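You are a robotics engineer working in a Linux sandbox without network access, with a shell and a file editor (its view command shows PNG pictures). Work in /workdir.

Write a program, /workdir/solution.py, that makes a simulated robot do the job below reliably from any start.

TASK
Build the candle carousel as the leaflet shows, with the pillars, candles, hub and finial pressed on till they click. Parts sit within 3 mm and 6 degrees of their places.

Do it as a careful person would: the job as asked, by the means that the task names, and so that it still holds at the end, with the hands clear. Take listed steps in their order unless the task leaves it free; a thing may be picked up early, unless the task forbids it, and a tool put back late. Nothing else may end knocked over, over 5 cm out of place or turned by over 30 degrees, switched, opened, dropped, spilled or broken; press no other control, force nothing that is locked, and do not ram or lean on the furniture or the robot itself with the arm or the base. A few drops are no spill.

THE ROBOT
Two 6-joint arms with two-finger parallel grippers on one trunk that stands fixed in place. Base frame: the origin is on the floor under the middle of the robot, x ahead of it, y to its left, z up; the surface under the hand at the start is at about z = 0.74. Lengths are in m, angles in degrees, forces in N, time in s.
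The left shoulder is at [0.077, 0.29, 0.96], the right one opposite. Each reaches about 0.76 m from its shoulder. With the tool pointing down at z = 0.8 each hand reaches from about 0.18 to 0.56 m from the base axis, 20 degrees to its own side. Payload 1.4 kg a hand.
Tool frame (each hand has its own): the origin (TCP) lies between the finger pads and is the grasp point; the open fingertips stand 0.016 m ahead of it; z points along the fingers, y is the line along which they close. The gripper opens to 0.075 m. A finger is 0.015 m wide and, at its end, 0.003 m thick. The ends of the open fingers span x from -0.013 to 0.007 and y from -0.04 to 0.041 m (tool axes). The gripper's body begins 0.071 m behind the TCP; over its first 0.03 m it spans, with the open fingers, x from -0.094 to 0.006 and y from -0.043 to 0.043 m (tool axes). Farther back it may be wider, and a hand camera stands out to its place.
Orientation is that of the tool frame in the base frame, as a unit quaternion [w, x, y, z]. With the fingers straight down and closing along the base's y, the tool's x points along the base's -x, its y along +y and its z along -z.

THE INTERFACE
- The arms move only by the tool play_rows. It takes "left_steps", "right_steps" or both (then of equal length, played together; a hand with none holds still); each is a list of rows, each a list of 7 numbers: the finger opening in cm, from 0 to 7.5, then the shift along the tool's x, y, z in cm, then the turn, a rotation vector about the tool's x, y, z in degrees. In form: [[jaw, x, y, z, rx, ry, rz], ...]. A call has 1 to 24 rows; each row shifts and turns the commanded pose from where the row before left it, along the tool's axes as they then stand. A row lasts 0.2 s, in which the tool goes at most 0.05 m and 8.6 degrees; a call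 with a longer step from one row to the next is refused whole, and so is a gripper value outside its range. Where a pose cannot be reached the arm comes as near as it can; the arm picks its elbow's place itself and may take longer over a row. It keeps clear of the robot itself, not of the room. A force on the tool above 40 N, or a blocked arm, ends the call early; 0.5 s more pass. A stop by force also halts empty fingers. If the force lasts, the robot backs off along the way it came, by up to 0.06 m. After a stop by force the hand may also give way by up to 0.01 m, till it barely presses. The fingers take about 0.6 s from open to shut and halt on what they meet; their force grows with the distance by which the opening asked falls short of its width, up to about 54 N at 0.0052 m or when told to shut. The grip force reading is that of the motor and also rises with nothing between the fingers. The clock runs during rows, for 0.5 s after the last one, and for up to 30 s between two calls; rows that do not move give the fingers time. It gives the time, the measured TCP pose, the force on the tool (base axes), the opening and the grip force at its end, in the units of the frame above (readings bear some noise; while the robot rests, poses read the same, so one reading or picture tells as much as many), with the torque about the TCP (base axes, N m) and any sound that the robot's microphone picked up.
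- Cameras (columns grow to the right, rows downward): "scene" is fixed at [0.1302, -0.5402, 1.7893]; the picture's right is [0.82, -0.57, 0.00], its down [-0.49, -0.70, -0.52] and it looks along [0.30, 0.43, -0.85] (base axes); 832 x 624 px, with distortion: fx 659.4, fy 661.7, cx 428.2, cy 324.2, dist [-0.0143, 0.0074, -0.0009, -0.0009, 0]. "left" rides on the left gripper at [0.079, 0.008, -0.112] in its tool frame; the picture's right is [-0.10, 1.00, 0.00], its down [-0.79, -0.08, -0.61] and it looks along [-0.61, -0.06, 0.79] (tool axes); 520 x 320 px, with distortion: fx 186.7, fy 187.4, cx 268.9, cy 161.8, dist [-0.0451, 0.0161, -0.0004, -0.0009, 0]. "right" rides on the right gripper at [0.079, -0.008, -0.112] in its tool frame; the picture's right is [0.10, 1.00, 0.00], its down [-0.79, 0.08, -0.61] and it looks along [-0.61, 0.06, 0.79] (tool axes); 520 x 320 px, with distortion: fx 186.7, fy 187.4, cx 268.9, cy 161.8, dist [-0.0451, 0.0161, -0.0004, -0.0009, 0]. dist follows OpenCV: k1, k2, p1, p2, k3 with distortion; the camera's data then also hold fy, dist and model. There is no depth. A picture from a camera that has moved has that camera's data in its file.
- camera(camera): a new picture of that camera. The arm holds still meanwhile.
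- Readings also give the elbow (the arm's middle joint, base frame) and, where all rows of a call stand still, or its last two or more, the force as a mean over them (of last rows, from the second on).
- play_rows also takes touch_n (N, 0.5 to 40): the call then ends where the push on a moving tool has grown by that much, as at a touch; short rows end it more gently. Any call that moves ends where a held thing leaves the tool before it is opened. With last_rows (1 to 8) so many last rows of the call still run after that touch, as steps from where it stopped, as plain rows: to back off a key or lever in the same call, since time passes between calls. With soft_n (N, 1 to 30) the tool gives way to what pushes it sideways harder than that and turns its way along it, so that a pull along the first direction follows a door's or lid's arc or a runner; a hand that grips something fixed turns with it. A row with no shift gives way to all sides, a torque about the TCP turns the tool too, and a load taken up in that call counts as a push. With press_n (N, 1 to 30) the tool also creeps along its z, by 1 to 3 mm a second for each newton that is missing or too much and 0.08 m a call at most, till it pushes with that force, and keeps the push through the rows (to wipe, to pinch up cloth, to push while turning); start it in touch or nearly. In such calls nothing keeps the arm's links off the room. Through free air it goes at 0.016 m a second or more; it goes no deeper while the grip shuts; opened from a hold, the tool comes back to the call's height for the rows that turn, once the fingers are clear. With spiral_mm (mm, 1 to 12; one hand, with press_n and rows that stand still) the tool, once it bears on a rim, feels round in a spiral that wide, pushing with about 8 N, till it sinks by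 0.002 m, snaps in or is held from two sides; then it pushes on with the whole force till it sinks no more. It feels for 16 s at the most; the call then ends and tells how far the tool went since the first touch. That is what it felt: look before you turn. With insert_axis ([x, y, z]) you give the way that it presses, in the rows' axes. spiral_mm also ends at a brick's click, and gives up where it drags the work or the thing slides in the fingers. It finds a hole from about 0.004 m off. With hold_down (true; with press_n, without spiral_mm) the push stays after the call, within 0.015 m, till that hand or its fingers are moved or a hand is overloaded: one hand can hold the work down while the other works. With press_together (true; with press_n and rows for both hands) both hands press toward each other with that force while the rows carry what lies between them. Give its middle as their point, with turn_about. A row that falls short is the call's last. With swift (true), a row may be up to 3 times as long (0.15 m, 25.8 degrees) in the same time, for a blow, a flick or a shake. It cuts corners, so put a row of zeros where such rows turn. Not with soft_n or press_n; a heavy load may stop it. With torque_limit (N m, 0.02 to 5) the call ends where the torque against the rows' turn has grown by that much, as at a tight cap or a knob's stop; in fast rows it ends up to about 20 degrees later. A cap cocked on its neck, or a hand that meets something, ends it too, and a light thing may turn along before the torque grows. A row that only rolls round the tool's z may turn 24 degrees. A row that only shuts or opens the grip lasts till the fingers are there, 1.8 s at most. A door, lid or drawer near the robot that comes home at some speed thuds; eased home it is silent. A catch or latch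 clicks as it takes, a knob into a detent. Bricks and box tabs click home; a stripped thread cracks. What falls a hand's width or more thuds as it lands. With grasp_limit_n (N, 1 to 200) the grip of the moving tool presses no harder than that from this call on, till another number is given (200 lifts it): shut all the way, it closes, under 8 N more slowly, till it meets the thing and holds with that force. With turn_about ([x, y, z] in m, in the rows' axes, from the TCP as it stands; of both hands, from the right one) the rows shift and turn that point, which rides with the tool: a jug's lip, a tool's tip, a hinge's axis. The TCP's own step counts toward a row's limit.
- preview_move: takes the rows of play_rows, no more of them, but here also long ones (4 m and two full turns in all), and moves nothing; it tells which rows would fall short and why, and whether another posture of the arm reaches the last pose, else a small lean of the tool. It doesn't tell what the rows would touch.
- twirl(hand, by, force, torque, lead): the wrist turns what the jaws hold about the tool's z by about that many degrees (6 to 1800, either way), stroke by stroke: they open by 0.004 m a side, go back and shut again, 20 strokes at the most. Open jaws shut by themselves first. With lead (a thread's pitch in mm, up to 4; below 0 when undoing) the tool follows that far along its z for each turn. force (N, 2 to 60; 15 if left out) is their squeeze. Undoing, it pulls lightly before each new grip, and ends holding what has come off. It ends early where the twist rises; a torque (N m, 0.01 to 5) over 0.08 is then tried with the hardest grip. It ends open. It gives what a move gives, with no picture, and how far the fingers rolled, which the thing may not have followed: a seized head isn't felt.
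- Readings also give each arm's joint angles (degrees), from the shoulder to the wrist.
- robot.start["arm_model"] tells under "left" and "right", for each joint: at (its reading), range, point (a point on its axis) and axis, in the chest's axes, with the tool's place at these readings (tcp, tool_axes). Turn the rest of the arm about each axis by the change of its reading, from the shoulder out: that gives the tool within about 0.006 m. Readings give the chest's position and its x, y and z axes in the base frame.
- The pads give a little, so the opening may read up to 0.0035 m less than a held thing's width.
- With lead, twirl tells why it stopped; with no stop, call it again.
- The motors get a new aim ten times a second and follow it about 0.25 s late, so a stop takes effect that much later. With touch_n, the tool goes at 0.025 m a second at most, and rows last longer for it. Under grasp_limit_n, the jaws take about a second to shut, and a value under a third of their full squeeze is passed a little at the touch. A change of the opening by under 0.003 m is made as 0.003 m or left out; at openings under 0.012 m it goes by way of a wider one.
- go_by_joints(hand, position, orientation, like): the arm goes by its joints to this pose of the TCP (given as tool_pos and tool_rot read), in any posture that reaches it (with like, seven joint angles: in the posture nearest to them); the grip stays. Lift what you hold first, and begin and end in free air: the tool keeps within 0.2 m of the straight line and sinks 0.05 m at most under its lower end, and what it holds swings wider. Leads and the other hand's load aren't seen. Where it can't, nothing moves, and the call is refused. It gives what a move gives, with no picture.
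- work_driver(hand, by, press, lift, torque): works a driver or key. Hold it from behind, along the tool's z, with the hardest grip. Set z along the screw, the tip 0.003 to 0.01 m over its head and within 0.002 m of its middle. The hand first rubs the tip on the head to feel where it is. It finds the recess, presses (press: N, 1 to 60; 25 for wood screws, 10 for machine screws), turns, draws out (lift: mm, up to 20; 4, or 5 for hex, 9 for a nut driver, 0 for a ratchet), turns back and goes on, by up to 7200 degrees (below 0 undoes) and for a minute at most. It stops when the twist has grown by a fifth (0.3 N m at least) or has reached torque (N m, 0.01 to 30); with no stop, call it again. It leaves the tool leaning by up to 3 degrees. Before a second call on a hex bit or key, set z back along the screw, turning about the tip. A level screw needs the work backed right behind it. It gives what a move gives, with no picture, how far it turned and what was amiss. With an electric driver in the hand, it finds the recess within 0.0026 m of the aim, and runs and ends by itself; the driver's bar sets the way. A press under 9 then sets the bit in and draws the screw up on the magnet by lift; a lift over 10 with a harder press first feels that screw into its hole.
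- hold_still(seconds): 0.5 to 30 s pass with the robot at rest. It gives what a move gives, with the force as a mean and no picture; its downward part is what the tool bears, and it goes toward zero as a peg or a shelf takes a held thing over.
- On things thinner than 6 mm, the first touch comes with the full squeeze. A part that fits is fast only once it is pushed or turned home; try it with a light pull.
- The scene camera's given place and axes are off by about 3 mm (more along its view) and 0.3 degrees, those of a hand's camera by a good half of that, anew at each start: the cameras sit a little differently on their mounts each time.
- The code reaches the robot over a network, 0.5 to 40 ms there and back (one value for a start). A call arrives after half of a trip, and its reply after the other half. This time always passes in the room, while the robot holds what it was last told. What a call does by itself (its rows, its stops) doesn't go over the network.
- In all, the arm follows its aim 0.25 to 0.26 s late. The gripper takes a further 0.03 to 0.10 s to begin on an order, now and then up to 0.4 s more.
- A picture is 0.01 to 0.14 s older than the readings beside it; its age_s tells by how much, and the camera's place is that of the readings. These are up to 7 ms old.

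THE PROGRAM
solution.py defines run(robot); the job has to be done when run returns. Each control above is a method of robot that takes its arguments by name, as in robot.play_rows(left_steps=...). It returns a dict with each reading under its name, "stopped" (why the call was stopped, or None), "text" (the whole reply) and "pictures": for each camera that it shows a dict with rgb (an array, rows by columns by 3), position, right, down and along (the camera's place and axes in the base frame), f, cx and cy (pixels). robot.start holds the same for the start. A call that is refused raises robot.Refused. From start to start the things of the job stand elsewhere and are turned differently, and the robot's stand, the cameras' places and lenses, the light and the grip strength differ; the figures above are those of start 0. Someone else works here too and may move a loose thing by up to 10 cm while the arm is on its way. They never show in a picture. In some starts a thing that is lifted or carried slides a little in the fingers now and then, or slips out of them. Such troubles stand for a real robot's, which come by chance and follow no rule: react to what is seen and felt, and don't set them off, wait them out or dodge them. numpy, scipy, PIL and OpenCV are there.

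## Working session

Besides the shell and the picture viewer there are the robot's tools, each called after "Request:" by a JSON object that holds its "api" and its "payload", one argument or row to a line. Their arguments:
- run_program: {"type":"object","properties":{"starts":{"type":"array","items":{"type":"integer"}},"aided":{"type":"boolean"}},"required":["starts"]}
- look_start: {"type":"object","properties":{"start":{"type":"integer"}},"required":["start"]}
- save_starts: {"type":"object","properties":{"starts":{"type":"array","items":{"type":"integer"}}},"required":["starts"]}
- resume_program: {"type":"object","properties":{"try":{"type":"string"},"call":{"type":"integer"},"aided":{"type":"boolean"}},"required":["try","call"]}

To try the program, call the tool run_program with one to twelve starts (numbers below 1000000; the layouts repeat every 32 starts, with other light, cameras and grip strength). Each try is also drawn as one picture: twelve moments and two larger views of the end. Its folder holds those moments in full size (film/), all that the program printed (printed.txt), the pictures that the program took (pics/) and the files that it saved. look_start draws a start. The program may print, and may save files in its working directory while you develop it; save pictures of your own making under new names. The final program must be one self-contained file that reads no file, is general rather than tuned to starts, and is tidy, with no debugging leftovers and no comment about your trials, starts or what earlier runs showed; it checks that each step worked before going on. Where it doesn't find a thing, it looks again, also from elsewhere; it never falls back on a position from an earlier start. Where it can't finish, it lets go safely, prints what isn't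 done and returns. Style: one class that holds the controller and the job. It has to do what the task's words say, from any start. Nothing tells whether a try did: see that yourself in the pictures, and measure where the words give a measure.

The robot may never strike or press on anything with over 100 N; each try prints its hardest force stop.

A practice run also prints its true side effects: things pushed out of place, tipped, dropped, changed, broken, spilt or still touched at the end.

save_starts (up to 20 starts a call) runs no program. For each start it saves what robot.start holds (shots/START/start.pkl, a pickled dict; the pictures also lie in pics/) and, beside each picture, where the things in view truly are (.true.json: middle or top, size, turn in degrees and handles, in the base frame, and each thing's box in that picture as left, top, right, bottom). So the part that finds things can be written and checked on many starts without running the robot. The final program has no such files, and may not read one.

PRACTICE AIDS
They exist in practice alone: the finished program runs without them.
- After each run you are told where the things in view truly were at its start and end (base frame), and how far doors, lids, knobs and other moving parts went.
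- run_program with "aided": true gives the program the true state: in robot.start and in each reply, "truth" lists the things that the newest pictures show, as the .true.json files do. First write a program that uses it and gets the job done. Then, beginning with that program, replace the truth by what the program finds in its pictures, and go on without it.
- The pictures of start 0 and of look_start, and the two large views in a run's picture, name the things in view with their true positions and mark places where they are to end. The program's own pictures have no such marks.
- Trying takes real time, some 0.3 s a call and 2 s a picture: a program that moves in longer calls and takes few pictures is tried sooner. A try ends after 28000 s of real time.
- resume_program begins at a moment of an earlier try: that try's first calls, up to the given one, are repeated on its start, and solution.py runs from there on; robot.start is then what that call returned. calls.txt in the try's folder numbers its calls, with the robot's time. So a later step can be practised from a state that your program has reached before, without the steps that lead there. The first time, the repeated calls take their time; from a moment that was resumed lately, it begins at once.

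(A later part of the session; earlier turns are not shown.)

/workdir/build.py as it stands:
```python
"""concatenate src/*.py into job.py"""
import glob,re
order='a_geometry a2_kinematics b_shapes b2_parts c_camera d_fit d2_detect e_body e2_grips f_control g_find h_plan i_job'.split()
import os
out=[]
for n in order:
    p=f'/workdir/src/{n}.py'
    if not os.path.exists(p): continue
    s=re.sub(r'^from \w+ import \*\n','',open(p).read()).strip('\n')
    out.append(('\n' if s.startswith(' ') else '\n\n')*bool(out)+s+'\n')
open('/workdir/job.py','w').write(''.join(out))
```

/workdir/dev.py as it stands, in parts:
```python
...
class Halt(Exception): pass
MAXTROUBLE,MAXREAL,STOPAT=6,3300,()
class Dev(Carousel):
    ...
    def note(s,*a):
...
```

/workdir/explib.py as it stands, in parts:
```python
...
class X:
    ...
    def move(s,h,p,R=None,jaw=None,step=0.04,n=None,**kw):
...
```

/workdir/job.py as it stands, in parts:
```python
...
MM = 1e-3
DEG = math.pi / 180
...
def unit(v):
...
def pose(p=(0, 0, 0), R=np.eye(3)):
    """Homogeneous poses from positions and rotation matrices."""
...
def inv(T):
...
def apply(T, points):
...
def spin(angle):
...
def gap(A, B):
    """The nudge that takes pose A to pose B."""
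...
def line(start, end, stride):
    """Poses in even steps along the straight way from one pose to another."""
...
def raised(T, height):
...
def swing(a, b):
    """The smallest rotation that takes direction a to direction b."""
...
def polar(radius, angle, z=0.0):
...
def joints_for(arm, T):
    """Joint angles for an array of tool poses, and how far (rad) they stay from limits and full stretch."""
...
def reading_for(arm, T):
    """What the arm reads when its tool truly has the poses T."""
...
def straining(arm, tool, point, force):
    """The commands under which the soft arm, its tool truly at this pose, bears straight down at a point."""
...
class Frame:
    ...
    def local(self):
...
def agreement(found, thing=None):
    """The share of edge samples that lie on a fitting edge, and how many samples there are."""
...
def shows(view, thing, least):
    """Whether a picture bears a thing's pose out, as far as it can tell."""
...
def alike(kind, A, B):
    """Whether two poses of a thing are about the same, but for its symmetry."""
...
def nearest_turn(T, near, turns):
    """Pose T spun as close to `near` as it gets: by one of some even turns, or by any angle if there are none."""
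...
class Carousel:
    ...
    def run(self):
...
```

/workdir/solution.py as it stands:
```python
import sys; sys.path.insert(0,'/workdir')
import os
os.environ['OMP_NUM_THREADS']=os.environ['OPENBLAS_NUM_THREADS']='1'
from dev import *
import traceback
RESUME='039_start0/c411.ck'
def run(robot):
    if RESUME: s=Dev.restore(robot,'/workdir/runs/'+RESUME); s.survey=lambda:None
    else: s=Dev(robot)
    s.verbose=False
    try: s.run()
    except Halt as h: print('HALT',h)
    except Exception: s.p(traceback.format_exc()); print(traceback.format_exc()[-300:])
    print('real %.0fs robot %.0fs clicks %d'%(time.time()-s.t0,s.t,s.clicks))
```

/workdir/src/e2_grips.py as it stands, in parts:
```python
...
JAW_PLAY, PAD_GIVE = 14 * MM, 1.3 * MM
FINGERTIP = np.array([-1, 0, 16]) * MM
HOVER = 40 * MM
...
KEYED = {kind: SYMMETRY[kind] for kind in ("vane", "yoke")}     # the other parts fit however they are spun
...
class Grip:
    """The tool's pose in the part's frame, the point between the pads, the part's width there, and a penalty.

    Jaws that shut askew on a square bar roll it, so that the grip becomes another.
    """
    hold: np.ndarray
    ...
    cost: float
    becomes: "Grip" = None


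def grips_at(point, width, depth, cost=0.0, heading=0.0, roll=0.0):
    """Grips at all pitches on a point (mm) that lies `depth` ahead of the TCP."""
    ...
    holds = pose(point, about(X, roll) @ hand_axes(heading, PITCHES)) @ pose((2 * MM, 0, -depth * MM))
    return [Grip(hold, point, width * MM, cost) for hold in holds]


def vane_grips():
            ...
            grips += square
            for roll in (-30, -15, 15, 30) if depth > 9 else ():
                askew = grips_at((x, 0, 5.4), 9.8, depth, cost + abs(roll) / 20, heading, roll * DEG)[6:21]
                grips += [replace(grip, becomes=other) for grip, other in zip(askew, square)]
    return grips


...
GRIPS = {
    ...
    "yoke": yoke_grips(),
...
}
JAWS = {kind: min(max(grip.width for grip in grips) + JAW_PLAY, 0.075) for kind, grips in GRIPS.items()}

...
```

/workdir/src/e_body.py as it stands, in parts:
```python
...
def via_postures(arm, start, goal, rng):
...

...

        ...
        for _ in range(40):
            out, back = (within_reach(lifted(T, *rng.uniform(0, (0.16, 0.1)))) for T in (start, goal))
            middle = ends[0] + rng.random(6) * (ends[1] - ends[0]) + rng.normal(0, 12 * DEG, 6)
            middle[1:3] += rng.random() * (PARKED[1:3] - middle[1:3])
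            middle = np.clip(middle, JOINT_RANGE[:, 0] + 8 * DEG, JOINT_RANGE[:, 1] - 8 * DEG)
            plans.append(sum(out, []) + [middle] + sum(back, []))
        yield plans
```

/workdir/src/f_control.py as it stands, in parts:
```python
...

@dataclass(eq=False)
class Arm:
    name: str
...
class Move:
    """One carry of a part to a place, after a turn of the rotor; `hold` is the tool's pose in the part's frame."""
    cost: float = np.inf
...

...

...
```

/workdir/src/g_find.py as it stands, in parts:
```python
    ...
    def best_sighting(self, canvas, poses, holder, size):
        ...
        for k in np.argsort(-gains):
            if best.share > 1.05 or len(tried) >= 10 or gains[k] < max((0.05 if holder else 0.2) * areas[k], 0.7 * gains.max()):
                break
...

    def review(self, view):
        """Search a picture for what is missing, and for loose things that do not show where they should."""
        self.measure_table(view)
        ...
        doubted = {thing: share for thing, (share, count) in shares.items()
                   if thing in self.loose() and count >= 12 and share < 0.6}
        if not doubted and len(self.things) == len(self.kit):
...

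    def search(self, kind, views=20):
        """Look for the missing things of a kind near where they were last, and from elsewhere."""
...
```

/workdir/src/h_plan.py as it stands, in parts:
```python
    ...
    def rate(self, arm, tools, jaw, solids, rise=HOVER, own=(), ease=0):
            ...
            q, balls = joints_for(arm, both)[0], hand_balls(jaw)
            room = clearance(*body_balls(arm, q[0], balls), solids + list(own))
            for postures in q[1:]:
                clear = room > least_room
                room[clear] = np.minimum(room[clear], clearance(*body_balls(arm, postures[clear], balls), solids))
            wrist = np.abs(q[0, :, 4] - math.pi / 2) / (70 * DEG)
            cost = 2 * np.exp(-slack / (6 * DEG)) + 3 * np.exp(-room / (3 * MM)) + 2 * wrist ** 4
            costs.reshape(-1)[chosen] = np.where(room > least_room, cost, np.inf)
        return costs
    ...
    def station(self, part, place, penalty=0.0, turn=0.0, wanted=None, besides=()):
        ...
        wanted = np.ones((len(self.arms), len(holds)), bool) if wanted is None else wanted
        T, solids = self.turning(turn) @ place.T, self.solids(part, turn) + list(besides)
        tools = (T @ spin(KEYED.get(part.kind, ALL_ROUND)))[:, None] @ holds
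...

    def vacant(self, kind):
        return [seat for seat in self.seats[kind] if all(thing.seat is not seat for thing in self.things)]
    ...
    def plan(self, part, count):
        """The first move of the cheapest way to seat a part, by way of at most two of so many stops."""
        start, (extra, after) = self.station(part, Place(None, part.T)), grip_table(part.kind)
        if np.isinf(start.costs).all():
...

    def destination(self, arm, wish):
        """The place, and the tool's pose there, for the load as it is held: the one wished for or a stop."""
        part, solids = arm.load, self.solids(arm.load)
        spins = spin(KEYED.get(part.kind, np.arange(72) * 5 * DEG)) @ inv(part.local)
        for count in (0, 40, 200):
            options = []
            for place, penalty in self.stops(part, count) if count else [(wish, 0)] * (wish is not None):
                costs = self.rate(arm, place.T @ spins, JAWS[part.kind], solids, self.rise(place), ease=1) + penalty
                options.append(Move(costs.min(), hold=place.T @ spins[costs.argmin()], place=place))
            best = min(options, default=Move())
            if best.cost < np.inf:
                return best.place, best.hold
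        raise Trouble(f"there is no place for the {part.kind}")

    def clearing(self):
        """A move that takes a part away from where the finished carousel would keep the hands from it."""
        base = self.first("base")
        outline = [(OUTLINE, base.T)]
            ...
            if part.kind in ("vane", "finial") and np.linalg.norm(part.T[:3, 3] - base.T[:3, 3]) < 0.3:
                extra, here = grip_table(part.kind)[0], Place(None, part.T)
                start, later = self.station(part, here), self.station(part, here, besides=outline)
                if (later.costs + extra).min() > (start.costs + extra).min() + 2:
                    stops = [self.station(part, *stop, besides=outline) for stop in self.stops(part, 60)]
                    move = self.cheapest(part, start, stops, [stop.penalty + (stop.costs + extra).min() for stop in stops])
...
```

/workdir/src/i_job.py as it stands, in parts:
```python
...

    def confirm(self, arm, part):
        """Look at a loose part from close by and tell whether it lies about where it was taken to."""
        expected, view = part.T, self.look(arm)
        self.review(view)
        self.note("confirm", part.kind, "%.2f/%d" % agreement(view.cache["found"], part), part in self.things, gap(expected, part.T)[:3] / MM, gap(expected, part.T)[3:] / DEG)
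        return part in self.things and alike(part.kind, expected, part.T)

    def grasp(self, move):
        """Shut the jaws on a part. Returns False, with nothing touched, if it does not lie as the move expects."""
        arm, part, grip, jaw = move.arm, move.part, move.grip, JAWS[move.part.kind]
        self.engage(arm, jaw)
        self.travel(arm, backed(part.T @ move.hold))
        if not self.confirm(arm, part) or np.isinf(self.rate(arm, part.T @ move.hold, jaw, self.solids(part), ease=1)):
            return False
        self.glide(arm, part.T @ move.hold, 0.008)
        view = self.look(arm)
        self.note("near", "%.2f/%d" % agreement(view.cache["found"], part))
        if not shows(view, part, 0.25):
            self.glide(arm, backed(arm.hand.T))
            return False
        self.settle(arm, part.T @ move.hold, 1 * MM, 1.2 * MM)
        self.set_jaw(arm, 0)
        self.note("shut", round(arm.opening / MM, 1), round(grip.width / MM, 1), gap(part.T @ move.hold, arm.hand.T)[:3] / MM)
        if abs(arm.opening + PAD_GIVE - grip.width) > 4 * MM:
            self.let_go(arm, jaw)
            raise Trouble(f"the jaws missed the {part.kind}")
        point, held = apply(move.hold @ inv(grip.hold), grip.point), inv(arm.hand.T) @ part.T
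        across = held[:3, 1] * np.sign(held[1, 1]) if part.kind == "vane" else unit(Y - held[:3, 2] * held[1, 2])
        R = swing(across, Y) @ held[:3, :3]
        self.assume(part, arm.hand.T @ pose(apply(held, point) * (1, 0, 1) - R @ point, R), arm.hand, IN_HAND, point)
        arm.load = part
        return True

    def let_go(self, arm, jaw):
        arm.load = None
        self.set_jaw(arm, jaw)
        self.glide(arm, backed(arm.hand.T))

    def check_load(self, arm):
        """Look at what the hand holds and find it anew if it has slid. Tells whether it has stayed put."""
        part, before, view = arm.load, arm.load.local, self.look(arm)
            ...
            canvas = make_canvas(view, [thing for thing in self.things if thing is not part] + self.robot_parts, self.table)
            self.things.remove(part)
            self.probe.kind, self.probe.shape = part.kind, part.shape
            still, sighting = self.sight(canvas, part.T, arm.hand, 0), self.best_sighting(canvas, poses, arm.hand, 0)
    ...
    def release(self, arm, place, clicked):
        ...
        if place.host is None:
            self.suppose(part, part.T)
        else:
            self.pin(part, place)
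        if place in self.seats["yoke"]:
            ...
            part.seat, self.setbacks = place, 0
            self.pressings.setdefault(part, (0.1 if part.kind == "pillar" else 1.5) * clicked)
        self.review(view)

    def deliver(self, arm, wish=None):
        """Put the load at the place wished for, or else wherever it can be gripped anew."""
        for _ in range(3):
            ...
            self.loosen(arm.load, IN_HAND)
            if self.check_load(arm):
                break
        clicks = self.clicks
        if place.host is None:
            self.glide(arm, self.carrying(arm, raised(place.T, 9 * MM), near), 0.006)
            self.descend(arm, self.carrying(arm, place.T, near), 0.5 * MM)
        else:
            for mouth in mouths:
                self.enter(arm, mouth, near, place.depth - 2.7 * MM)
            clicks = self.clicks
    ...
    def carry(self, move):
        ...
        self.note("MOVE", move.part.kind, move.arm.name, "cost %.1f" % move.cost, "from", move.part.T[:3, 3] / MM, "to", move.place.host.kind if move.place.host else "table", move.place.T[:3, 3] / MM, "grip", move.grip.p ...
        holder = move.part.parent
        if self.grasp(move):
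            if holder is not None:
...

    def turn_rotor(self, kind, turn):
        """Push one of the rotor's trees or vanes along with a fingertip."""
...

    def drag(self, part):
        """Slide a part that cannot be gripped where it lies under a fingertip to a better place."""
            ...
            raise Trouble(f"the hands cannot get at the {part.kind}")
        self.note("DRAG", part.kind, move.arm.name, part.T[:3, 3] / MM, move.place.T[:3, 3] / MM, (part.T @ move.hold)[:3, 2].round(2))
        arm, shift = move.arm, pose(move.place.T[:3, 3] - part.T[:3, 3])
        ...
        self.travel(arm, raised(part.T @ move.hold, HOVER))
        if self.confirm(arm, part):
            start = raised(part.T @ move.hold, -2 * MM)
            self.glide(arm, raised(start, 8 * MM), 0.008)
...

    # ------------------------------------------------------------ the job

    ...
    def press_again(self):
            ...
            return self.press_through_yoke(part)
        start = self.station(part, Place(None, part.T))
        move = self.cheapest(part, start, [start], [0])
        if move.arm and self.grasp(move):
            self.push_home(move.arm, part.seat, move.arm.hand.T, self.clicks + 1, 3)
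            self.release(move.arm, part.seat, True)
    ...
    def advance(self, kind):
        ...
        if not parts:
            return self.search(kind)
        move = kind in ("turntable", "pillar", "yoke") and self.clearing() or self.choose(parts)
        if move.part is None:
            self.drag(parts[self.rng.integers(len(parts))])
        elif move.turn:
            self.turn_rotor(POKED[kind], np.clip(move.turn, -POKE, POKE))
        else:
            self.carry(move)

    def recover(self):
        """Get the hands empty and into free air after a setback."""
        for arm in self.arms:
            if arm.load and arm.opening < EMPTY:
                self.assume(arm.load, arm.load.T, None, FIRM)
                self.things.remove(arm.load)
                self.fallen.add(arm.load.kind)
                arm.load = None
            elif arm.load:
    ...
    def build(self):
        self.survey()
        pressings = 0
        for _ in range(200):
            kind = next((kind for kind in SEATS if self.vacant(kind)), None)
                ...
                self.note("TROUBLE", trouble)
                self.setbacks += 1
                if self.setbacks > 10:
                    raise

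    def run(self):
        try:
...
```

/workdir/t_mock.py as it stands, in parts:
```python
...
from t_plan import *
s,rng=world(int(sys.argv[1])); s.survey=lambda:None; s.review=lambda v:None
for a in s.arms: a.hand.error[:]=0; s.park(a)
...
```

View /workdir/v/m.png

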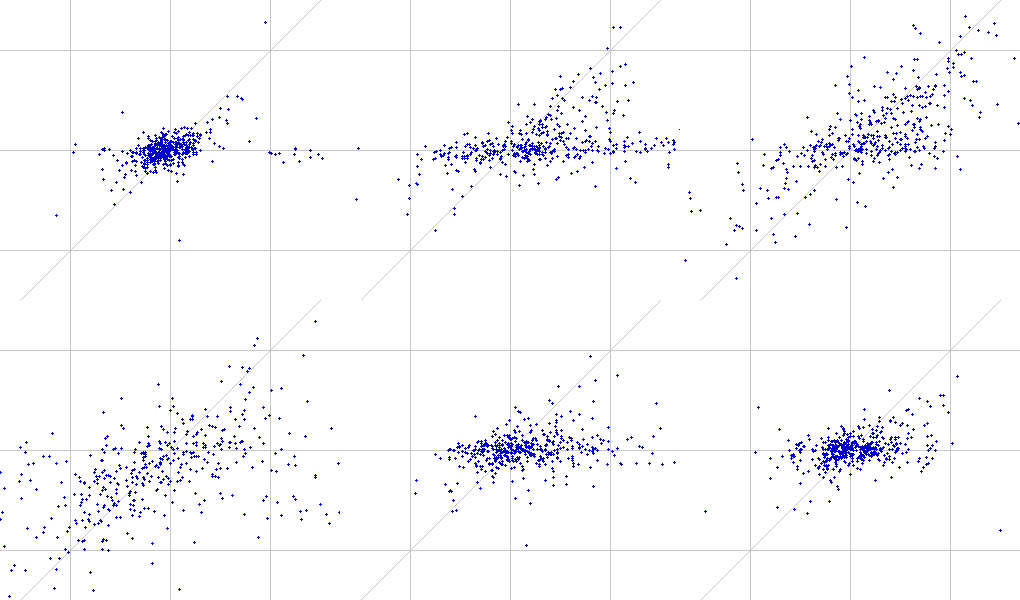

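```bash
cd /workdir; python3 - <<'E'
def sub(path,a,b,cnt=1):
    s=open(path).read(); assert a in s,(path,a); open(path,'w').write(s.replace(a,b,cnt))
def between(path,a,b,new):
    s=open(path).read(); i=s.index(a); j=s.index(b,i); open(path,'w').write(s[:i]+new+s[j:])
G='src/e2_grips.py'; I='src/i_job.py'; F='src/f_control.py'; H='src/h_plan.py'; B='src/e_body.py'; D='src/g_find.py'
sub(G,'''    Jaws that shut askew on a square bar roll it, so that the grip becomes another.
''','''    Jaws that shut a little askew on a square bar roll it, so that the grip becomes another. More askew they
    hold it by its edges, which only serves to move it about on the table.
''')
sub(G,'''    becomes: "Grip" = None
''','''    askew: bool = False
    becomes: "Grip" = None
''')
sub(G,"return [Grip(hold, point, width * MM, cost) for hold in holds]","return [Grip(hold, point, width * MM, cost, roll != 0) for hold in holds]")
between(G,"            for roll in (-30, -15, 15, 30)","    return grips\n",'''            for side in (-1, 1) if depth > 9 else ():
                rolling = grips_at((x, 0, 5.4), 9.8, depth, cost + 0.8, heading, side * 15 * DEG)[6:21]
                grips += [replace(grip, becomes=other) for grip, other in zip(rolling, square)]
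                grips += grips_at((x, 0, 5.4), 13.8, depth, cost + 0.8, heading, side * 30 * DEG)[6:21]
''')
sub(G,"JAWS = {kind: min(max(grip.width for grip in grips) + JAW_PLAY, 0.075) for kind, grips in GRIPS.items()}",
"JAWS = {kind: min(max(grip.width for grip in grips if not grip.askew) + JAW_PLAY, 0.075) for kind, grips in GRIPS.items()}")
sub(H,'''        T, solids = self.turning(turn) @ place.T''','''        wanted = wanted & [place.host is None or not grip.askew for grip in GRIPS[part.kind]]
        T, solids = self.turning(turn) @ place.T''')
sub(H,'''    def vacant(self, kind):''','''    def spot(self, part):
        """The place at which a part is now."""
        return Place(part.parent, part.local)

    def vacant(self, kind):''')
sub(H,"self.station(part, Place(None, part.T)), grip_table","self.station(part, self.spot(part)), grip_table")
sub(H,"grip_table(part.kind)[0], Place(None, part.T)","grip_table(part.kind)[0], self.spot(part)")
sub(I,"start = self.station(part, Place(None, part.T))","start = self.station(part, self.spot(part))")
between(H,"    def destination(","    def clearing",'''    def destination(self, arm, wish):
        """The place, and the tool's pose there, for the load as it is held: the one wished for, its like or a stop."""
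        part, solids = arm.load, self.solids(arm.load)
        spins = spin(KEYED.get(part.kind, np.arange(72) * 5 * DEG)) @ inv(part.local)
        square = part.kind != "vane" or abs(part.local[1, 1]) > math.cos(10 * DEG)
        likes = self.vacant(part.kind) if wish in self.seats[part.kind] else [wish] * (wish is not None)
        for count in (0, 40, 200):
            best = Move()
            for place, penalty in self.stops(part, count) if count else [(like, 3 * (like is not wish)) for like in likes]:
                if square or place.host is None:
                    costs = self.rate(arm, place.T @ spins, JAWS[part.kind], solids, self.rise(place), ease=1) + penalty
                    best = min(best, Move(costs.min(), hold=place.T @ spins[costs.argmin()], place=place))
            if best.cost < np.inf:
                return best.place, best.hold
        raise Trouble(f"there is no place for the {part.kind}")

''')
sub(G,"@dataclass(eq=False)\nclass Place:","@dataclass(eq=False)\nclass Place:")
between(I,"    def confirm(","    def let_go(",'''    def confirm(self, arm, part):
        """Look at a loose part from close by; it has to lie about where it was taken to."""
        expected, view = part.T, self.look(arm)
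        self.review(view, part if part.kind in self.fallen else None)
        self.note("confirm", part.kind, "%.2f/%d" % agreement(view.cache["found"], part), part in self.things, gap(expected, part.T)[:3] / MM, gap(expected, part.T)[3:] / DEG)
        if part not in self.things or not alike(part.kind, expected, part.T):
            raise Trouble(f"the {part.kind} lies otherwise than expected")

    def lose(self, part):
        """Forget where a part is, so that it is looked for anew, lying in any way."""
        self.assume(part, part.T, None, FIRM)
        self.things = [thing for thing in self.things if thing is not part]
        self.fallen.add(part.kind)
        part.seat = None

    def grasp(self, move):
        """Shut the jaws on a part, if it lies as the move expects."""
        arm, part, grip, jaw = move.arm, move.part, move.grip, JAWS[move.part.kind]
        self.engage(arm, jaw)
        self.travel(arm, backed(part.T @ move.hold))
        self.confirm(arm, part)
        if np.isinf(self.rate(arm, part.T @ move.hold, jaw, self.solids(part), ease=1)):
            raise Trouble(f"there is no room to grip the {part.kind}")
        self.glide(arm, part.T @ move.hold, 0.008)
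        view = self.look(arm)
        self.note("near", "%.2f/%d" % agreement(view.cache["found"], part))
        if not part.seat and not shows(view, part, 0.25):
            self.glide(arm, backed(arm.hand.T))
            self.lose(part)
            raise Trouble(f"the {part.kind} is not between the jaws")
        self.settle(arm, part.T @ move.hold, 1 * MM, 1.2 * MM)
        point, held = apply(move.hold @ inv(grip.hold), grip.point), inv(arm.hand.T) @ part.T
        self.set_jaw(arm, 0)
        self.note("shut", round(arm.opening / MM, 1), round(grip.width / MM, 1), gap(part.T @ move.hold, arm.hand.T)[:3] / MM)
        if abs(arm.opening + PAD_GIVE - grip.width) > (5 * MM if grip.askew else 3.5 * MM):
            self.let_go(arm, jaw)
            raise Trouble(f"the jaws missed the {part.kind}")
        across = held[:3, 1] * np.sign(held[1, 1]) if part.kind == "vane" else unit(Y - held[:3, 2] * held[1, 2])
        R = (np.eye(3) if grip.askew and arm.opening > 10.3 * MM else swing(across, Y)) @ held[:3, :3]
        self.assume(part, arm.hand.T @ pose(apply(held, point) * (1, 0, 1) - R @ point, R), arm.hand,
                    IN_HAND * (1 + grip.askew), point)
        arm.load = part

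''')
sub(I,'''            if self.check_load(arm):
                break
        clicks = self.clicks
        if place.host is None:
            self.glide(arm, self.carrying(arm, raised(place.T, 9 * MM), near), 0.006)
            self.descend(arm, self.carrying(arm, place.T, near), 0.5 * MM)
        else:
''','''            if self.check_load(arm):
                break
        clicks = self.clicks
        if place.host is None:
            self.glide(arm, self.carrying(arm, raised(place.T, 4 * MM), near), 0.006)
            self.play(arm, line(arm.command, self.bear(arm, self.carrying(arm, place.T, near), 1), 0.003))
        else:
            self.look()
''')
sub(I,"            self.suppose(part, part.T)\n        else:\n            self.pin","            self.suppose(part, nearest_turn(place.T, part.T, KEYED.get(part.kind)))\n        else:\n            self.pin")
sub(I,'''* clicked)
        self.review(view)
''','''* clicked)
        elif not shows(view, part, 0.3):
            self.lose(part)
        self.review(view)
''')
between(I,"        holder = move.part.parent\n","    def turn_rotor",'''        arm, holder = move.arm, move.part.parent
        self.grasp(move)
        if holder is None:
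            self.glide(arm, raised(arm.hand.T, HOVER), 0.008)
            self.check_load(arm)
        else:
            self.draw_out(arm, holder)
            self.glide(arm, raised(arm.hand.T, HOVER - 10 * MM), 0.008)
        self.deliver(arm, move.place)

''')
between(I,"        if self.confirm(arm, part):\n","    # ------------------------------------------------------------ the job",'''        self.confirm(arm, part)
        start = raised(part.T @ move.hold, -2 * MM)
        self.glide(arm, raised(start, 8 * MM), 0.008)
        self.settle(arm, raised(start, 8 * MM), 2 * MM, 4 * MM)
        tools = [start] * 3 + line(start, shift @ start, 0.008)
        self.play(arm, line(arm.command, straining(arm, start, apply(start, FINGERTIP), 0), 0.008)
                  + [straining(arm, tool, apply(tool, FINGERTIP), min(2 + k, 4)) for k, tool in enumerate(tools)])
        self.play(arm, line(arm.command, reading_for(arm, raised(shift @ start, HOVER)), 0.012))
        self.suppose(part, shift @ part.T)
        self.review(self.look(arm))

''')
sub(I,'''            self.things.remove(part)
            raise Trouble(f"the hands cannot''','''            self.lose(part)
            raise Trouble(f"the hands cannot''')
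sub(I,'''        if move.arm and self.grasp(move):
''','''        if move.arm:
            self.grasp(move)
''')
sub(I,'''                self.assume(arm.load, arm.load.T, None, FIRM)
                self.things.remove(arm.load)
                self.fallen.add(arm.load.kind)
''','''                self.lose(arm.load)
''')
sub(D,'''    def review(self, view):
        """Search a picture for what is missing, and for loose things that do not show where they should."""''','''    def review(self, view, suspect=None):
        """Search a picture for what is missing, and for loose things that are suspect or do not show where they should."""''')
sub(D,"and count >= 12 and share < 0.6}","and count >= 12 and (share < 0.6 or thing is suspect)}")
sub(D,"if best.share > 1.05 or len(tried)","if best.share > 1.05 and kind not in self.fallen or len(tried)")
sub('dev.py',"MAXTROUBLE,MAXREAL,STOPAT=6,","MAXTROUBLE,MAXREAL,STOPAT=12,")
E
python3 build.py; export OMP_NUM_THREADS=1; sed -n 40,70p t_plan.py; (python3 t_plan.py vane $(seq 0 15) > /tmp/a.txt &  python3 t_plan.py vane $(seq 16 31) > /tmp/b.txt; wait); cat /tmp/a.txt /tmp/b.txt | cut -c1-200
```

```text
                    ok=np.isfinite(s.station(p,Place(None,p.T)).costs).any(); o.append('FAIL-'+('seat' if ok else 'pick')+' ['+why(s,p,p.T)+']')
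                s.assume(p,seat.T,seat.host,FIRM); p.seat=seat; continue
            if m.turn:
                k=s.plan_poke(POKED[kind],np.clip(m.turn,-POKE,POKE))
                tt=s.first('turntable'); s.assume(tt,tt.T@spin(m.turn),tt.parent,FIRM); o.append('t%.0f'%(m.turn/DEG)+('' if k.cost<2 else '(%.0f)'%k.cost if k.arm else 'NOPOKE'))
            seat=m.place in s.seats[kind]
            T=m.place.T if kind in KEYED else m.place.T@spin(rng.uniform(0,6.3))
            s.assume(m.part,T,m.place.host,FIRM); m.part.seat=m.place if seat else None
            o.append('%s%.0f'%(m.arm.name[0].upper(),m.cost)+('' if seat else '>'+(m.place.host.kind if m.place.host else 'tab'))+'~'*(m.grip.becomes is not None))
        if kind in kinds: out.append(kind[:3]+':'+','.join(o))
    print(n,'%.0fs'%(time.time()-t0),' '.join(out),flush=True)
if __name__=='__main__':
    kinds=[a for a in sys.argv[1:] if not a.isdigit()] or SEATS
    for n in sys.argv[1:]:
        if n.isdigit(): sim(int(n),0,kinds)
0 7s van:L2,L3,L3~,t60,L4~,L13>tab,t60,L4~,DRAGl3/12,L11>tab,L3~
1 5s van:L2,L2,L2,L3~,L3~,t-120,L7
2 10s CLEAR-finial8 van:L3~,L3~,L3~,t15,L6,t-120,L7,L10>tab,L2~
3 8s van:L3~,R5~,t60,L5,L11>tab,t120,L5~,L16>tray,t120,R6,DRAGl6/12,L3~
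4 9s van:L2,L2,t-60,L3,t-60,L5,L10>tab,L3~,DRAGl6/12,DRAGl3/8,L11>tab,t60,L4~
5 8s van:L2,L1,L3~,t45,L4~,L11>tray,t60,L3,DRAGl1/12,L9>tab,L2~
6 5s CLEAR-finial8 van:L2,L2,L2~,R3~,L3~,L3
7 6s van:L2,R2,L3~,L4~,t-60,L4,t-60,L4~
8 4s van:L2,L1,L3~,L3~,L4,L4
9 7s van:L2,L3~,t-60,L3,L3~,t-60,L4~,L10>tab,L3~
10 11s van:L2,L3~,L3~,L4,t-60,L7~,L12>tab,t-120,L5~
11 7s van:L2~,L1,L2,t-60,L4~,t-60,L4,L11>tab,t60,L4~
12 13s van:R2,L3~,L4,t-45,L4~,L11>tab,t-60,L4~,L14>tab,t-180,L7~
13 4s van:L2,L3~,L4,L10>tab,L3~
14 10s van:L2,L2,L3~,L5~,t60,L8~,DRAGl2/12,L10>tab,L3~
15 11s van:L2,R3,t15,L4,L3,L13>tray,R4,L13>tab,t120,L5~
16 10s van:L2,t-60,L3,R3,L13>tray,L4,L15>tray,t-60,L6,DRAGl6/12,t120,L6
17 6s van:L2,L2~,L3~,t-45,L4~,t-60,L4~,L3~
18 13s van:L1,L3~,R3~,L4~,L11>tab,t-60,L4~,L11>tab,t-60,L4~
19 11s van:L2,t-60,L3,L3~,R3,t-60,L5~,L16>tab,L11>tab,t120,L5~
20 4s van:L2,L2~,L3,L3,t60,L4~,L3
21 11s CLEAR-vane9 CLEAR-finial9 van:R2~,L2,L2,L4~,t-15,L5,t60,L5
22 8s van:L1,L3~,R3~,L4,t15,L6,DRAGl0/12,t60,L2
23 9s CLEAR-finial8 van:L3~,L3~,R4~,L4,L5,DRAGr4/12,R3~
24 14s van:L2,L3~,t45,L5~,t60,L7~,L13>tray,R4,L14>tab,L8>tab,L3~
25 12s van:L2,L3,t60,L4,t60,L4~,L11>tab,t60,L4~,DRAGl4/12,L12>tab,t60,L4~
26 7s van:L2,L2,t-60,L3,L3~,t-60,L4~,t60,L7~
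27 15s van:L2,L3,t-15,L7~,L11>tray,L3,L12>tray,t-60,L4,L11>tab,L3~
28 8s van:L2,L3,L3~,L3~,t-60,L6,t120,R9~
29 4s van:L2,L2~,L1,R3~,L4~,L11>tab,L3~
30 20s van:L2,t-60,L4,t-60,L5,L10>tab,L3~,L17>tab,L9>tab,t60,L4~,L17>tab,L9>tab,t60,L4~
31 5s van:L2,L2,L3~,R4~,t-60,L4~,t-60,L4~
```

```bash
cd /workdir; export OMP_NUM_THREADS=1; sed -i "s/^RESUME=.*/RESUME=None/" solution.py; /usr/bin/time -v python3 t_mock.py 4 2>&1 | grep -E "TROUB|parts|Not|Error|Maximum res|Elapsed"; free -m | head -2
```

```text
               total        used        free      shared  buff/cache   available
Mem:            3984         316        3270          13         628        3668
```

```bash
cd /workdir; export OMP_NUM_THREADS=1; python3 t_mock.py 4 2>&1 | grep -E "TROUB|parts|Not|Error|^[0-9]"
```

```text
    s.run(); print(r.calls,r.r['t']); os.system("grep 'MOVE\\|TROUB\\|POKE\\|DRAG\\|REPR' log.txt | cut -c1-150")
TypeError: <lambda>() takes 1 positional argument but 2 were given
```

```bash
cd /workdir; export OMP_NUM_THREADS=1; sed -i 's/s.review=lambda v:None/s.review=lambda *v:None/' t_mock.py; python3 t_mock.py 4 2>&1 | grep -E "TROUB|parts|Not|Error|^[0-9]"
```

```text
[495]    TROUBLE no clear way for the left arm
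[495]    TROUBLE no clear way for the left arm
[495]    TROUBLE no clear way for the left arm
[495]    TROUBLE no clear way for the left arm
[495]    TROUBLE no clear way for the left arm
[495]    TROUBLE no clear way for the left arm
[495]    TROUBLE no clear way for the left arm
[495]    TROUBLE no clear way for the left arm
[495]    TROUBLE no clear way for the left arm
[495]    TROUBLE no clear way for the left arm
[495]    TROUBLE no clear way for the left arm
Not built in: 1 x vane, 1 x finial
337 499.6999999999984
```

```bash
cd /workdir; export OMP_NUM_THREADS=1; f=$(ls -td /tmp/plan*/ | head -1)log.txt; grep 'MOVE\|TROUB\|POKE\|DRAG\|REPR' $f | grep -B3 -A4 -m1 TROUB | cut -c1-170; sed -e 's/^s.run().*//' t_mock.py > t_rt.py; cat >> t_rt.py <<'E'
ro=s.route
def route(arm,goal):
    try: return ro(arm,goal)
    except Trouble:
        balls=hand_balls(max(arm.jaw,arm.opening)); balls=np.vstack([balls, load_balls(arm.load)]) if arm.load else balls; solids=s.solids(arm.load)
        q,sl=joints_for(arm,np.array([arm.hand.T,goal])); print('q',q/DEG,sl/DEG,'ends',s.room(arm,q,balls,solids)/MM,'start',arm.hand.T[:3,3]/MM,arm.hand.T[:3,2],goal[:3,3]/MM,goal[:3,2],arm.load and arm.load.kind)
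        for k in (0,1):
            print([(t.kind,round(clearance(*body_balls(arm,q[k:k+1],balls),[(t.shape,t.T)])[0]/MM)) for t in s.things if t is not arm.load and clearance(*body_balls(arm,q[k:k+1],balls),[(t.shape,t.T)])[0]<.025])
        for plans in via_postures(arm,arm.hand.T,goal,s.rng):
            o=[]
            for vias in plans[:10]:
                qq,tr=posture_path(arm,[q[0],*vias,q[1]]); r=s.room(arm,qq,balls,solids); o.append('%d:%.0f@%.0f/%.0f'%(len(vias),r.min()/MM,tr[r.argmin()]/MM,tr[-1]/MM))
            print(*o)
        sys.exit()
s.route=route; s.run()
E
python3 t_rt.py 4 | head -8
```

```text
[456]    POKE vane -60 cost 0.3
[468]    MOVE vane left cost 4.6 from [431.6 382.4 758.7] to hub [530.    6.5 955. ] grip [21.   0.   5.4] [ 0.6  0.2 -0.7] askew
[495]    DRAG vane left [680.7 112.5 752.9] [620.7 216.4 752.9] [ 0.5 -0.5 -0.6]
[495]    TROUBLE no clear way for the left arm
[495]    DRAG vane left [680.7 112.5 752.9] [620.7 216.4 752.9] [ 0.5 -0.5 -0.6]
[495]    TROUBLE no clear way for the left arm
[495]    DRAG vane left [680.7 112.5 752.9] [620.7 216.4 752.9] [ 0.5 -0.5 -0.6]
[495]    TROUBLE no clear way for the left arm
q [[ 35.   36.7  57.6  48.  102.4  15.3]
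 [ 12.9  73.8  42.4  18.6  66.   68. ]] [15.9  8.3] ends [18.8  5.4] start [515.5  10.8 997.4] [ 0.6 -0.2 -0.8] [677.   51.  820.3] [ 0.5 -0.5 -0.6] None
[('vane', 20), ('vane', 23), ('vane', 19), ('vane', 19), ('vane', 20), ('hub', 22)]
[('yoke', 5), ('vane', 23), ('vane', 17), ('vane', 23), ('vane', 23), ('vane', 21), ('hub', 22)]
0:-35@242/378 2:-31@338/447 2:-18@412/546 2:-27@383/467 2:-18@412/546 2:-14@536/582 2:-20@587/649
2:-19@574/708 1:-28@824/890 3:-17@697/764 2:-25@679/740 2:-24@963/1021 2:-20@944/1006 2:-20@465/532 2:-7@116/626 1:-15@814/875 2:-17@545/595
2:-41@503/629 2:-25@500/574 2:-17@603/669 3:-18@1066/1126 2:-17@766/813 2:-8@296/578 2:-44@519/644 3:-15@742/792 3:-21@540/591 2:-43@254/651
2:-20@542/608 3:-19@1099/1246 2:-13@540/671 2:-19@656/725 2:-28@452/656 3:-16@826/888 1:-25@682/760 2:-10@520/585 3:-9@783/830 2:-23@628/717
```

```bash
cd /workdir; python3 - <<'E'
def sub(path,a,b,cnt=1):
    s=open(path).read(); assert a in s,(path,a); open(path,'w').write(s.replace(a,b,cnt))
def between(path,a,b,new):
    s=open(path).read(); i=s.index(a); j=s.index(b,i); open(path,'w').write(s[:i]+new+s[j:])
G='src/e2_grips.py'; I='src/i_job.py'; F='src/f_control.py'; H='src/h_plan.py'; B='src/e_body.py'; D='src/g_find.py'
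sub(H,'''                if (later.costs + extra).min() > (start.costs + extra).min() + 2:
''','''                if np.isinf(start.costs).all() and (move := self.plan_drag(part)).part:
                    return move
                if (later.costs + extra).min() > (start.costs + extra).min() + 2:
''')
sub(H,'''"""A move that takes a part away from where''','''"""A carry or drag that takes a part away from where''')
between(I,"    def drag(self, part):",'        self.note("DRAG"','''    def drag(self, move):
        """Slide a part that cannot be gripped where it lies under a fingertip to a better place."""
        part = move.part
''')
between(I,"        if move.part is None:\n            self.drag","        elif move.turn:",'''        if move.part is None:
            part = parts[self.rng.integers(len(parts))]
            move = self.plan_drag(part)
        if move.part is None:
            self.lose(part)
            raise Trouble(f"the hands cannot get at the {kind}")
        if move.grip is None:
            self.drag(move)
''')
sub(F,'''"""One carry of a part to a place, after a turn of the rotor; `hold` is the tool's pose in the part's frame."""''','''"""One carry (or, with no grip, drag) of a part to a place, after a turn of the rotor.

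    `hold` is the tool's pose in the part's frame.
    """''')
E
python3 build.py; export OMP_NUM_THREADS=1;  sed -i 's/^s.run(); print.*/s.run(); print(sys.argv[1],r.calls,r.r["t"]); os.system("grep -B1 TROUB log.txt | cut -c1-150 | head -4")/' t_mock.py; (for n in 4 1 2 3 5 6 7 8; do python3 t_mock.py $n 2>&1 | tail -6; done > /tmp/a.txt & for n in 9 10 11 12 14 15 16 17; do python3 t_mock.py $n 2>&1 | tail -6; done > /tmp/b.txt; wait); cat /tmp/a.txt /tmp/b.txt
```

```text
All parts are built in.
4 393 597.8999999999999
All parts are built in.
1 377 542.8999999999986
[604]    load 0.00/0
[604]    TROUBLE no clear way for the left arm
All parts are built in.
2 416 647.6
All parts are built in.
3 415 630.6999999999997
All parts are built in.
5 393 606.2999999999994
All parts are built in.
6 390 579.7999999999995
All parts are built in.
7 398 620.9999999999995
    self.note("TROUBLE", trouble)
    ~~~~~~~~~^^^^^^^^^^^^^^^^^^^^
  File "/workdir/dev.py", line 87, in note
    if s.troubles>MAXTROUBLE or time.time()-s.t0>MAXREAL or a[0]=='STEP' and a[1] in STOPAT or os.path.exists('/workdir/STOP'): raise Halt(a)
                                                                                                                                ^^^^^^^^^^^^^
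dev.Halt: ('TROUBLE', Trouble('no clear way for the left arm'))
All parts are built in.
9 394 592.7999999999994
[569]    MOVE finial left cost 1.4 from [435.6  -7.2 740. ] to hub [424.3 160.3 957.9] grip [ 0.  0. 21.] [ 0.5  0.  -0.9] 
[574]    TROUBLE no clear way for the left arm
--
[574]    MOVE finial left cost 1.6 from [435.6  -7.2 740. ] to hub [424.3 160.3 957.9] grip [ 0.  0. 21.] [ 0.5  0.  -0.9] 
All parts are built in.
10 406 607.5999999999991
All parts are built in.
11 392 582.1999999999995
All parts are built in.
12 407 627.4999999999993
All parts are built in.
14 409 589.8999999999994
All parts are built in.
15 390 598.3999999999991
All parts are built in.
16 426 638.9999999999995
All parts are built in.
17 372 531.5999999999987
```

```bash
cd /workdir; export OMP_NUM_THREADS=1; (python3 t_rt.py 8 | head -6; grep 'MOVE\|POKE\|DRAG' $(ls -td /tmp/plan*/ | head -1)log.txt | tail -1 | cut -c1-150) ; (python3 t_rt.py 2 | head -6;  grep 'MOVE\|POKE\|DRAG' $(ls -td /tmp/plan*/ | head -1)log.txt | tail -1| cut -c1-150);  python3 t_rt.py 10 | head -6
```

```text
q [[26.2  3.9 94.4 62.  93.8 55.5]
 [-6.7 47.8 85.4 18.6 75.1 47.3]] [26.  29.8] ends [24.8 19.2] start [ 360.6  123.9 1010.8] [ 0.3 -0.1 -0.9] [580.9 286.8 799.8] [ 0.5 -0.2 -0.9] None
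[('vane', 25)]
[('vane', 19)]
0:-25@246/360 2:-20@335/420 2:-15@473/539 2:-13@365/435 2:-15@473/539 2:-6@411/479 2:-15@487/559 2:1@463/541 2:-6@530/600
2:-13@820/889 2:-24@164/588 2:-13@632/704 2:-14@759/833 2:-14@418/474 3:-18@498/574 2:-24@481/551 2:-16@611/679 2:-6@528/596 3:-10@513/583
[439]    MOVE vane left cost 1.8 from [593.3 261.3 754.4] to hub [426.8 106.9 956.7] grip [21.   0.   5.4] [ 0.3  0.  -0.9] 
q [[ 45.4  35.7 117.3  44.  121.  -59.7]
 [ 25.1   8.9  98.2  23.2  84.3  -4.8]] [44.  36.2] ends [ 5.6 23.5] start [326.9 198.3 801.3] [ 0.2  0.5 -0.8] [ 477.8   89.8 1017.6] [ 0.6 -0.4 -0.6] finial
[('vane', 6)]
[('hub', 23), ('vane', 25), ('vane', 25), ('vane', 25), ('vane', 25)]
0:-31@144/580 2:-19@113/640 2:-7@351/748 2:-19@238/679 2:-7@351/748 2:-7@41/760 2:-4@397/805
3:-1@16/916 3:-3@223/782 3:3@13/840 3:-23@116/880 3:-20@220/937 3:-1@444/946 2:-29@122/924 3:-21@277/734 3:-34@522/873 3:-3@28/1006
[595]    MOVE finial left cost 2.2 from [335.6 222.5 747.8] to hub [487.2  83.7 954.2] grip [ 0.  0. 20.] [ 0.8  0.  -0.6] 
q [[-55.   -5.   75.   65.   90.   -0. ]
 [ 47.1  45.1  83.   39.3 117.5  64.2]] [23.  28.6] ends [40.   8.8] start [ 258.2  583.2 1162. ] [ 0.4  0.6 -0.7] [410.2 -16.6 803.7] [ 0.5  0.2 -0.9] None
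[]
[('vane', 9), ('finial', 23)]
0:-33@750/832 2:-21@799/909 2:-11@876/920 2:-7@921/954
2:-18@889/947 2:-0@647/1092 2:-5@862/911 2:-24@802/913 2:-36@664/966 3:-3@1050/1080 2:1@905/952 2:-6@890/932 2:-3@914/963 2:-7@1037/1086
```

```bash
cd /workdir; python3 - <<'E'
def sub(path,a,b,cnt=1):
    s=open(path).read(); assert a in s,(path,a); open(path,'w').write(s.replace(a,b,cnt))
G='src/e2_grips.py'; I='src/i_job.py'; F='src/f_control.py'; H='src/h_plan.py'; B='src/e_body.py'; D='src/g_find.py'
sub(B,'''            out, back = (within_reach(lifted(T, *rng.uniform(0, (0.16, 0.1)))) for T in (start, goal))
''','''            aside = [pose(polar(*rng.uniform(0, (0.14 * rng.integers(2), 6.3, 0.02)))) @ T for T in (start, goal)]
            out, back = (sum(within_reach(T) + within_reach(lifted(T, *rng.uniform(0, (0.2, 0.1)))), []) for T in aside)
''')
sub(B,"plans.append(sum(out, []) + [middle] + sum(back, []))","plans.append(out + [middle] * rng.integers(2) + back[::-1])")
sub(H,'''            room = clearance(*body_balls(arm, q[0], balls), solids + list(own))
''','''            centres, radii = body_balls(arm, q[0], balls)
            room, roofed = clearance(centres, radii, solids + list(own)), np.zeros(len(chosen))
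''')
sub(H,'''            wrist = np.abs''','''            roofed[room > least_room] = clearance(centres[room > least_room] + 0.11 * Z, radii, solids) < 0
            wrist = np.abs''')
sub(H,"+ 2 * wrist ** 4\n","+ 2 * wrist ** 4 + 2 * roofed\n")
E
python3 build.py; export OMP_NUM_THREADS=1; (for n in 8 2 10 18 19 20 22 23 ; do python3 t_mock.py $n 2>&1 | tail -5; done > /tmp/a.txt & for n in 24 25 26 27 28 29 30 31; do python3 t_mock.py $n 2>&1 | tail -5; done > /tmp/b.txt; wait); cat /tmp/a.txt /tmp/b.txt | grep -v "All parts"
```

```text
8 394 606.7999999999995
2 406 633.5999999999999
[593]    load 0.00/0
[593]    TROUBLE no clear way for the left arm
10 422 647.9999999999991
18 404 640.6000000000003
19 405 617.4999999999995
20 392 571.9999999999991
[376]    MOVE vane right cost 2.5 from [281.7 198.5 752.6] to hub [484.5  47.1 955.1] grip [21.   0.   5.4] [ 0.8  0.2 -0.6] askew
[381]    TROUBLE no clear way for the right arm
22 382 592.3999999999996
Not built in: 1 x pillar, 3 x candle, 1 x yoke, 1 x hub, 6 x vane, 1 x finial
23 6167 21972.299999999872
24 441 697.5000000000001
25 416 653.7999999999997
26 406 640.6000000000005
27 396 625.1999999999995
[557]    TROUBLE no clear way for the right arm
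--
[559]    load 0.00/0
28 396 615.5999999999991
29 386 576.7999999999994
30 436 683.7999999999998
31 384 587.3999999999995
```

```bash
cd /workdir; for f in $(ls -td /tmp/plan*/ | head -16); do if [ $(wc -l < $f/log.txt) -gt 1500 ]; then grep 'MOVE\|POKE\|DRAG\|TROU' $f/log.txt | sed -n '1,16p' | cut -c1-140; fi; done
```

```text
[8]    DRAG vane left [587.1 103.2 752.4] [527.1  -0.8 752.4] [ 0.3 -0.3 -0.9]
[21]    MOVE finial left cost 8.0 from [239.7 182.8 747.4] to table [339.4 526.2 747.8] grip [ 0.  0. 20.] [ 1.  0. -0.] 
[36]    MOVE turntable right cost 0.6 from [ 556.5 -141.4  738.8] to base [415.5  75.2 744.3] grip [  0.   0. 100.] [ 0.9  0.  -0.3] 
[65]    MOVE tree left cost 0.9 from [ 210.5 -141.6  739.3] to turntable [385.3  59.6 766. ] grip [ 0.  0. 24.] [-0.2  0.  -1. ] 
[99]    MOVE tree right cost 1.7 from [ 438.6 -115.4  738.3] to turntable [444.2  56.9 766. ] grip [ 0.  0. 37.] [-0.6  0.  -0.8] 
[126]    MOVE tree right cost 1.7 from [ 325.6 -391.4  738.7] to turntable [417.1 109.2 766. ] grip [ 0.  0. 24.] [-0.3  0.  -0.9] 
[154]    MOVE pillar right cost 0.6 from [ 402.3 -157.2  749.9] to base [488.7  71.9 746.6] grip [ 0.  0. 85.] [ 0.6  0.  -0.8] 
[185]    MOVE pillar right cost 0.6 from [ 398.5 -105.5  749.9] to base [381.8 140.2 746.6] grip [ 0.  0. 85.] [ 0.6  0.  -0.8] 
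```

```bash
cd /workdir; export OMP_NUM_THREADS=1; for f in $(ls -td /tmp/plan*/ | head -16); do if [ $(wc -l < $f/log.txt) -gt 1500 ]; then grep -A12 -m1 '\[185\]    MOVE' $f/log.txt | cut -c1-140;  tail -8 $f/log.txt | cut -c1-140; fi; done; python3 topview.py 23 >/dev/null 2>&1; cat topview.py | head -20
```

```text
[185]    MOVE pillar right cost 0.6 from [ 398.5 -105.5  749.9] to base [381.8 140.2 746.6] grip [ 0.  0. 85.] [ 0.6  0.  -0.8] 
[188]    confirm pillar 0.00/0 True [0. 0. 0.] [0. 0. 0.]
[189]    near 0.00/0
[190]    shut 15.8 15.8 [-0. -0.  0.]
[192]    load 0.00/0
[195]    load 0.00/0
[196]    load 0.00/0
[202]    down 9 -0.0,0.0,3.0/0 -0.0,-0.0,1.0/0 -0.1,-0.0,-1.0/0 -0.0,-0.0,-3.0/0 -0.1,-0.0,-5.0/0 -0.0,-0.0,-7.1/0
[202]    home [-0.  -0.   1.7] [-0.  0.  0.]
[206]    push 13 [-1.5 -2.  -3.3] 0
[208]    RELEASED pillar 0.00/0 [ 0.   0.  -1.6] tilt 0.0

[208]    STEP pillar
[21904]    SEARCH pillar [ 319.8 -531.   740. ] right
[21908]    SEARCH pillar [437.9 -58.  740. ] left
[21918]    SEARCH pillar [ 395.7 -350.8  740. ] right
[21928]    SEARCH pillar [269.2 593.8 740. ] left
[21934]    SEARCH pillar [ 504.3 -218.9  740. ] right
[21941]    SEARCH pillar [ 686.4 -378.1  740. ] right
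[21945]    SEARCH pillar [502.3  11.9 740. ] left
[21956]    SEARCH pillar [294.1 -83.9 740. ] right
from dev import *
def top(W,table,S=420,extra=()):
    im=np.full((int(.85*S),int(1.45*S),3),70,np.uint8); px=lambda p:np.c_[(.8-p[:,1])*S,(.92-p[:,0])*S].astype(np.int32)
    cv2.rectangle(im,*[tuple(map(int,x)) for x in px(table)],(100,125,100),-1)
    for y in(.3,-.3):
        for r in(.48,.65): cv2.circle(im,tuple(map(int,px(np.array([[.06,y]]))[0])),int(r*S),(130,130,130),1)
    for k,T in sorted(W,key=lambda w:w[0] not in('base','tray','rack','block','leaflet')):
        p=apply(T,SHAPES[k].edge_points); c=dict(vane=(150,230,255),tree=(0,255,0),finial=(0,255,255),hub=(0,0,255),candle=(80,80,255),pillar=(255,255,255),yoke=(30,60,160),turntable=(255,200,100)).get(k,(40,80,110))
        for u in px(p):
            if 0<=u[1]<im.shape[0] and 0<=u[0]<im.shape[1]: im[u[1],u[0]]=c
    return im
if __name__=='__main__':
    ims=[]
    for n in sys.argv[1:]:
        W,t=pickle.load(open(f'data/w{n}.pkl','rb')); im=top(W,t,330); cv2.putText(im,n,(3,14),0,.5,(255,255,255)); ims.append(im)
    tile(ims,4)
```

```bash
cd /workdir; export OMP_NUM_THREADS=1; for f in $(ls -td /tmp/plan*/ | head -16); do if [ $(wc -l < $f/log.txt) -gt 1500 ]; then grep -A4 -m1 '\[208\]    STEP' $f/log.txt | cut -c1-140; fi; done; sed -i 's/out.append(.CLEAR-%s%.0f.%(m.part.kind,m.cost))/out.append("CLEAR-%s%.0f"%(m.part.kind,m.cost)+"d"*(m.grip is None))/' t_plan.py; python3 t_plan.py 23; python3 topview.py 23 21
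```

```text
[208]    STEP pillar
[208]    SEARCH pillar [ 275.2 -213.6  740. ] right
[212]    SEARCH pillar [606.9 230.  740. ] left
[220]    SEARCH pillar [401.  394.2 740. ] left
[223]    SEARCH pillar [503.7 308.1 740. ] left
23 22s CLEAR-vane3d CLEAR-finial8 tur:R1 tre:L1,R2,R2 pil:R1,R1 can:L1,L1,R1 yok:R4 hub:R1 van:L3~,R3~,L3~,R4~,t-15,L5,t-75,L7 fin:L2
```

View /workdir/v/m.png

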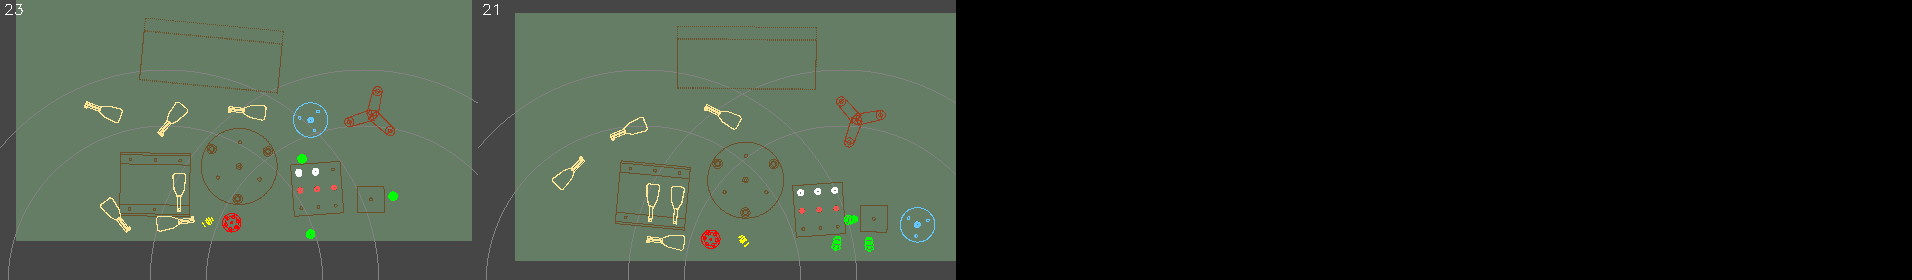

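```bash
cd /workdir; python3 - <<'E'
def sub(path,a,b,cnt=1):
    s=open(path).read(); assert a in s,(path,a); open(path,'w').write(s.replace(a,b,cnt))
I='src/i_job.py'; D='src/g_find.py'
sub(I,'''            return self.search(kind)
''','''            return self.search(kind, 10)
''')
sub(D,'''    def search(self, kind, views=20):''','''    def search(self, kind, views):''')
sub(D,'''            except Trouble:
                self.review(self.look())''','''            except Trouble:
                self.review(self.look())
        self.setbacks += 2''')
sub(I,'''                self.setbacks += 1
                if self.setbacks > 10:
                    raise
''','''                self.setbacks += 1
                print("Setback:", trouble)
            if self.setbacks > 10:
                break
''')
sub(I,'''        pressings = 0
''','''        self.setbacks = pressings = 0
''')
sub('solution.py',"    s.verbose=False\n","    s.verbose=False; import job; job.print=lambda *a: None if a[0]=='Setback:' else print(*a)\n")
E
python3 build.py; export OMP_NUM_THREADS=1; python3 t_mock.py 1 | tail -2
```

```text
All parts are built in.
1 378 548.1999999999987
```

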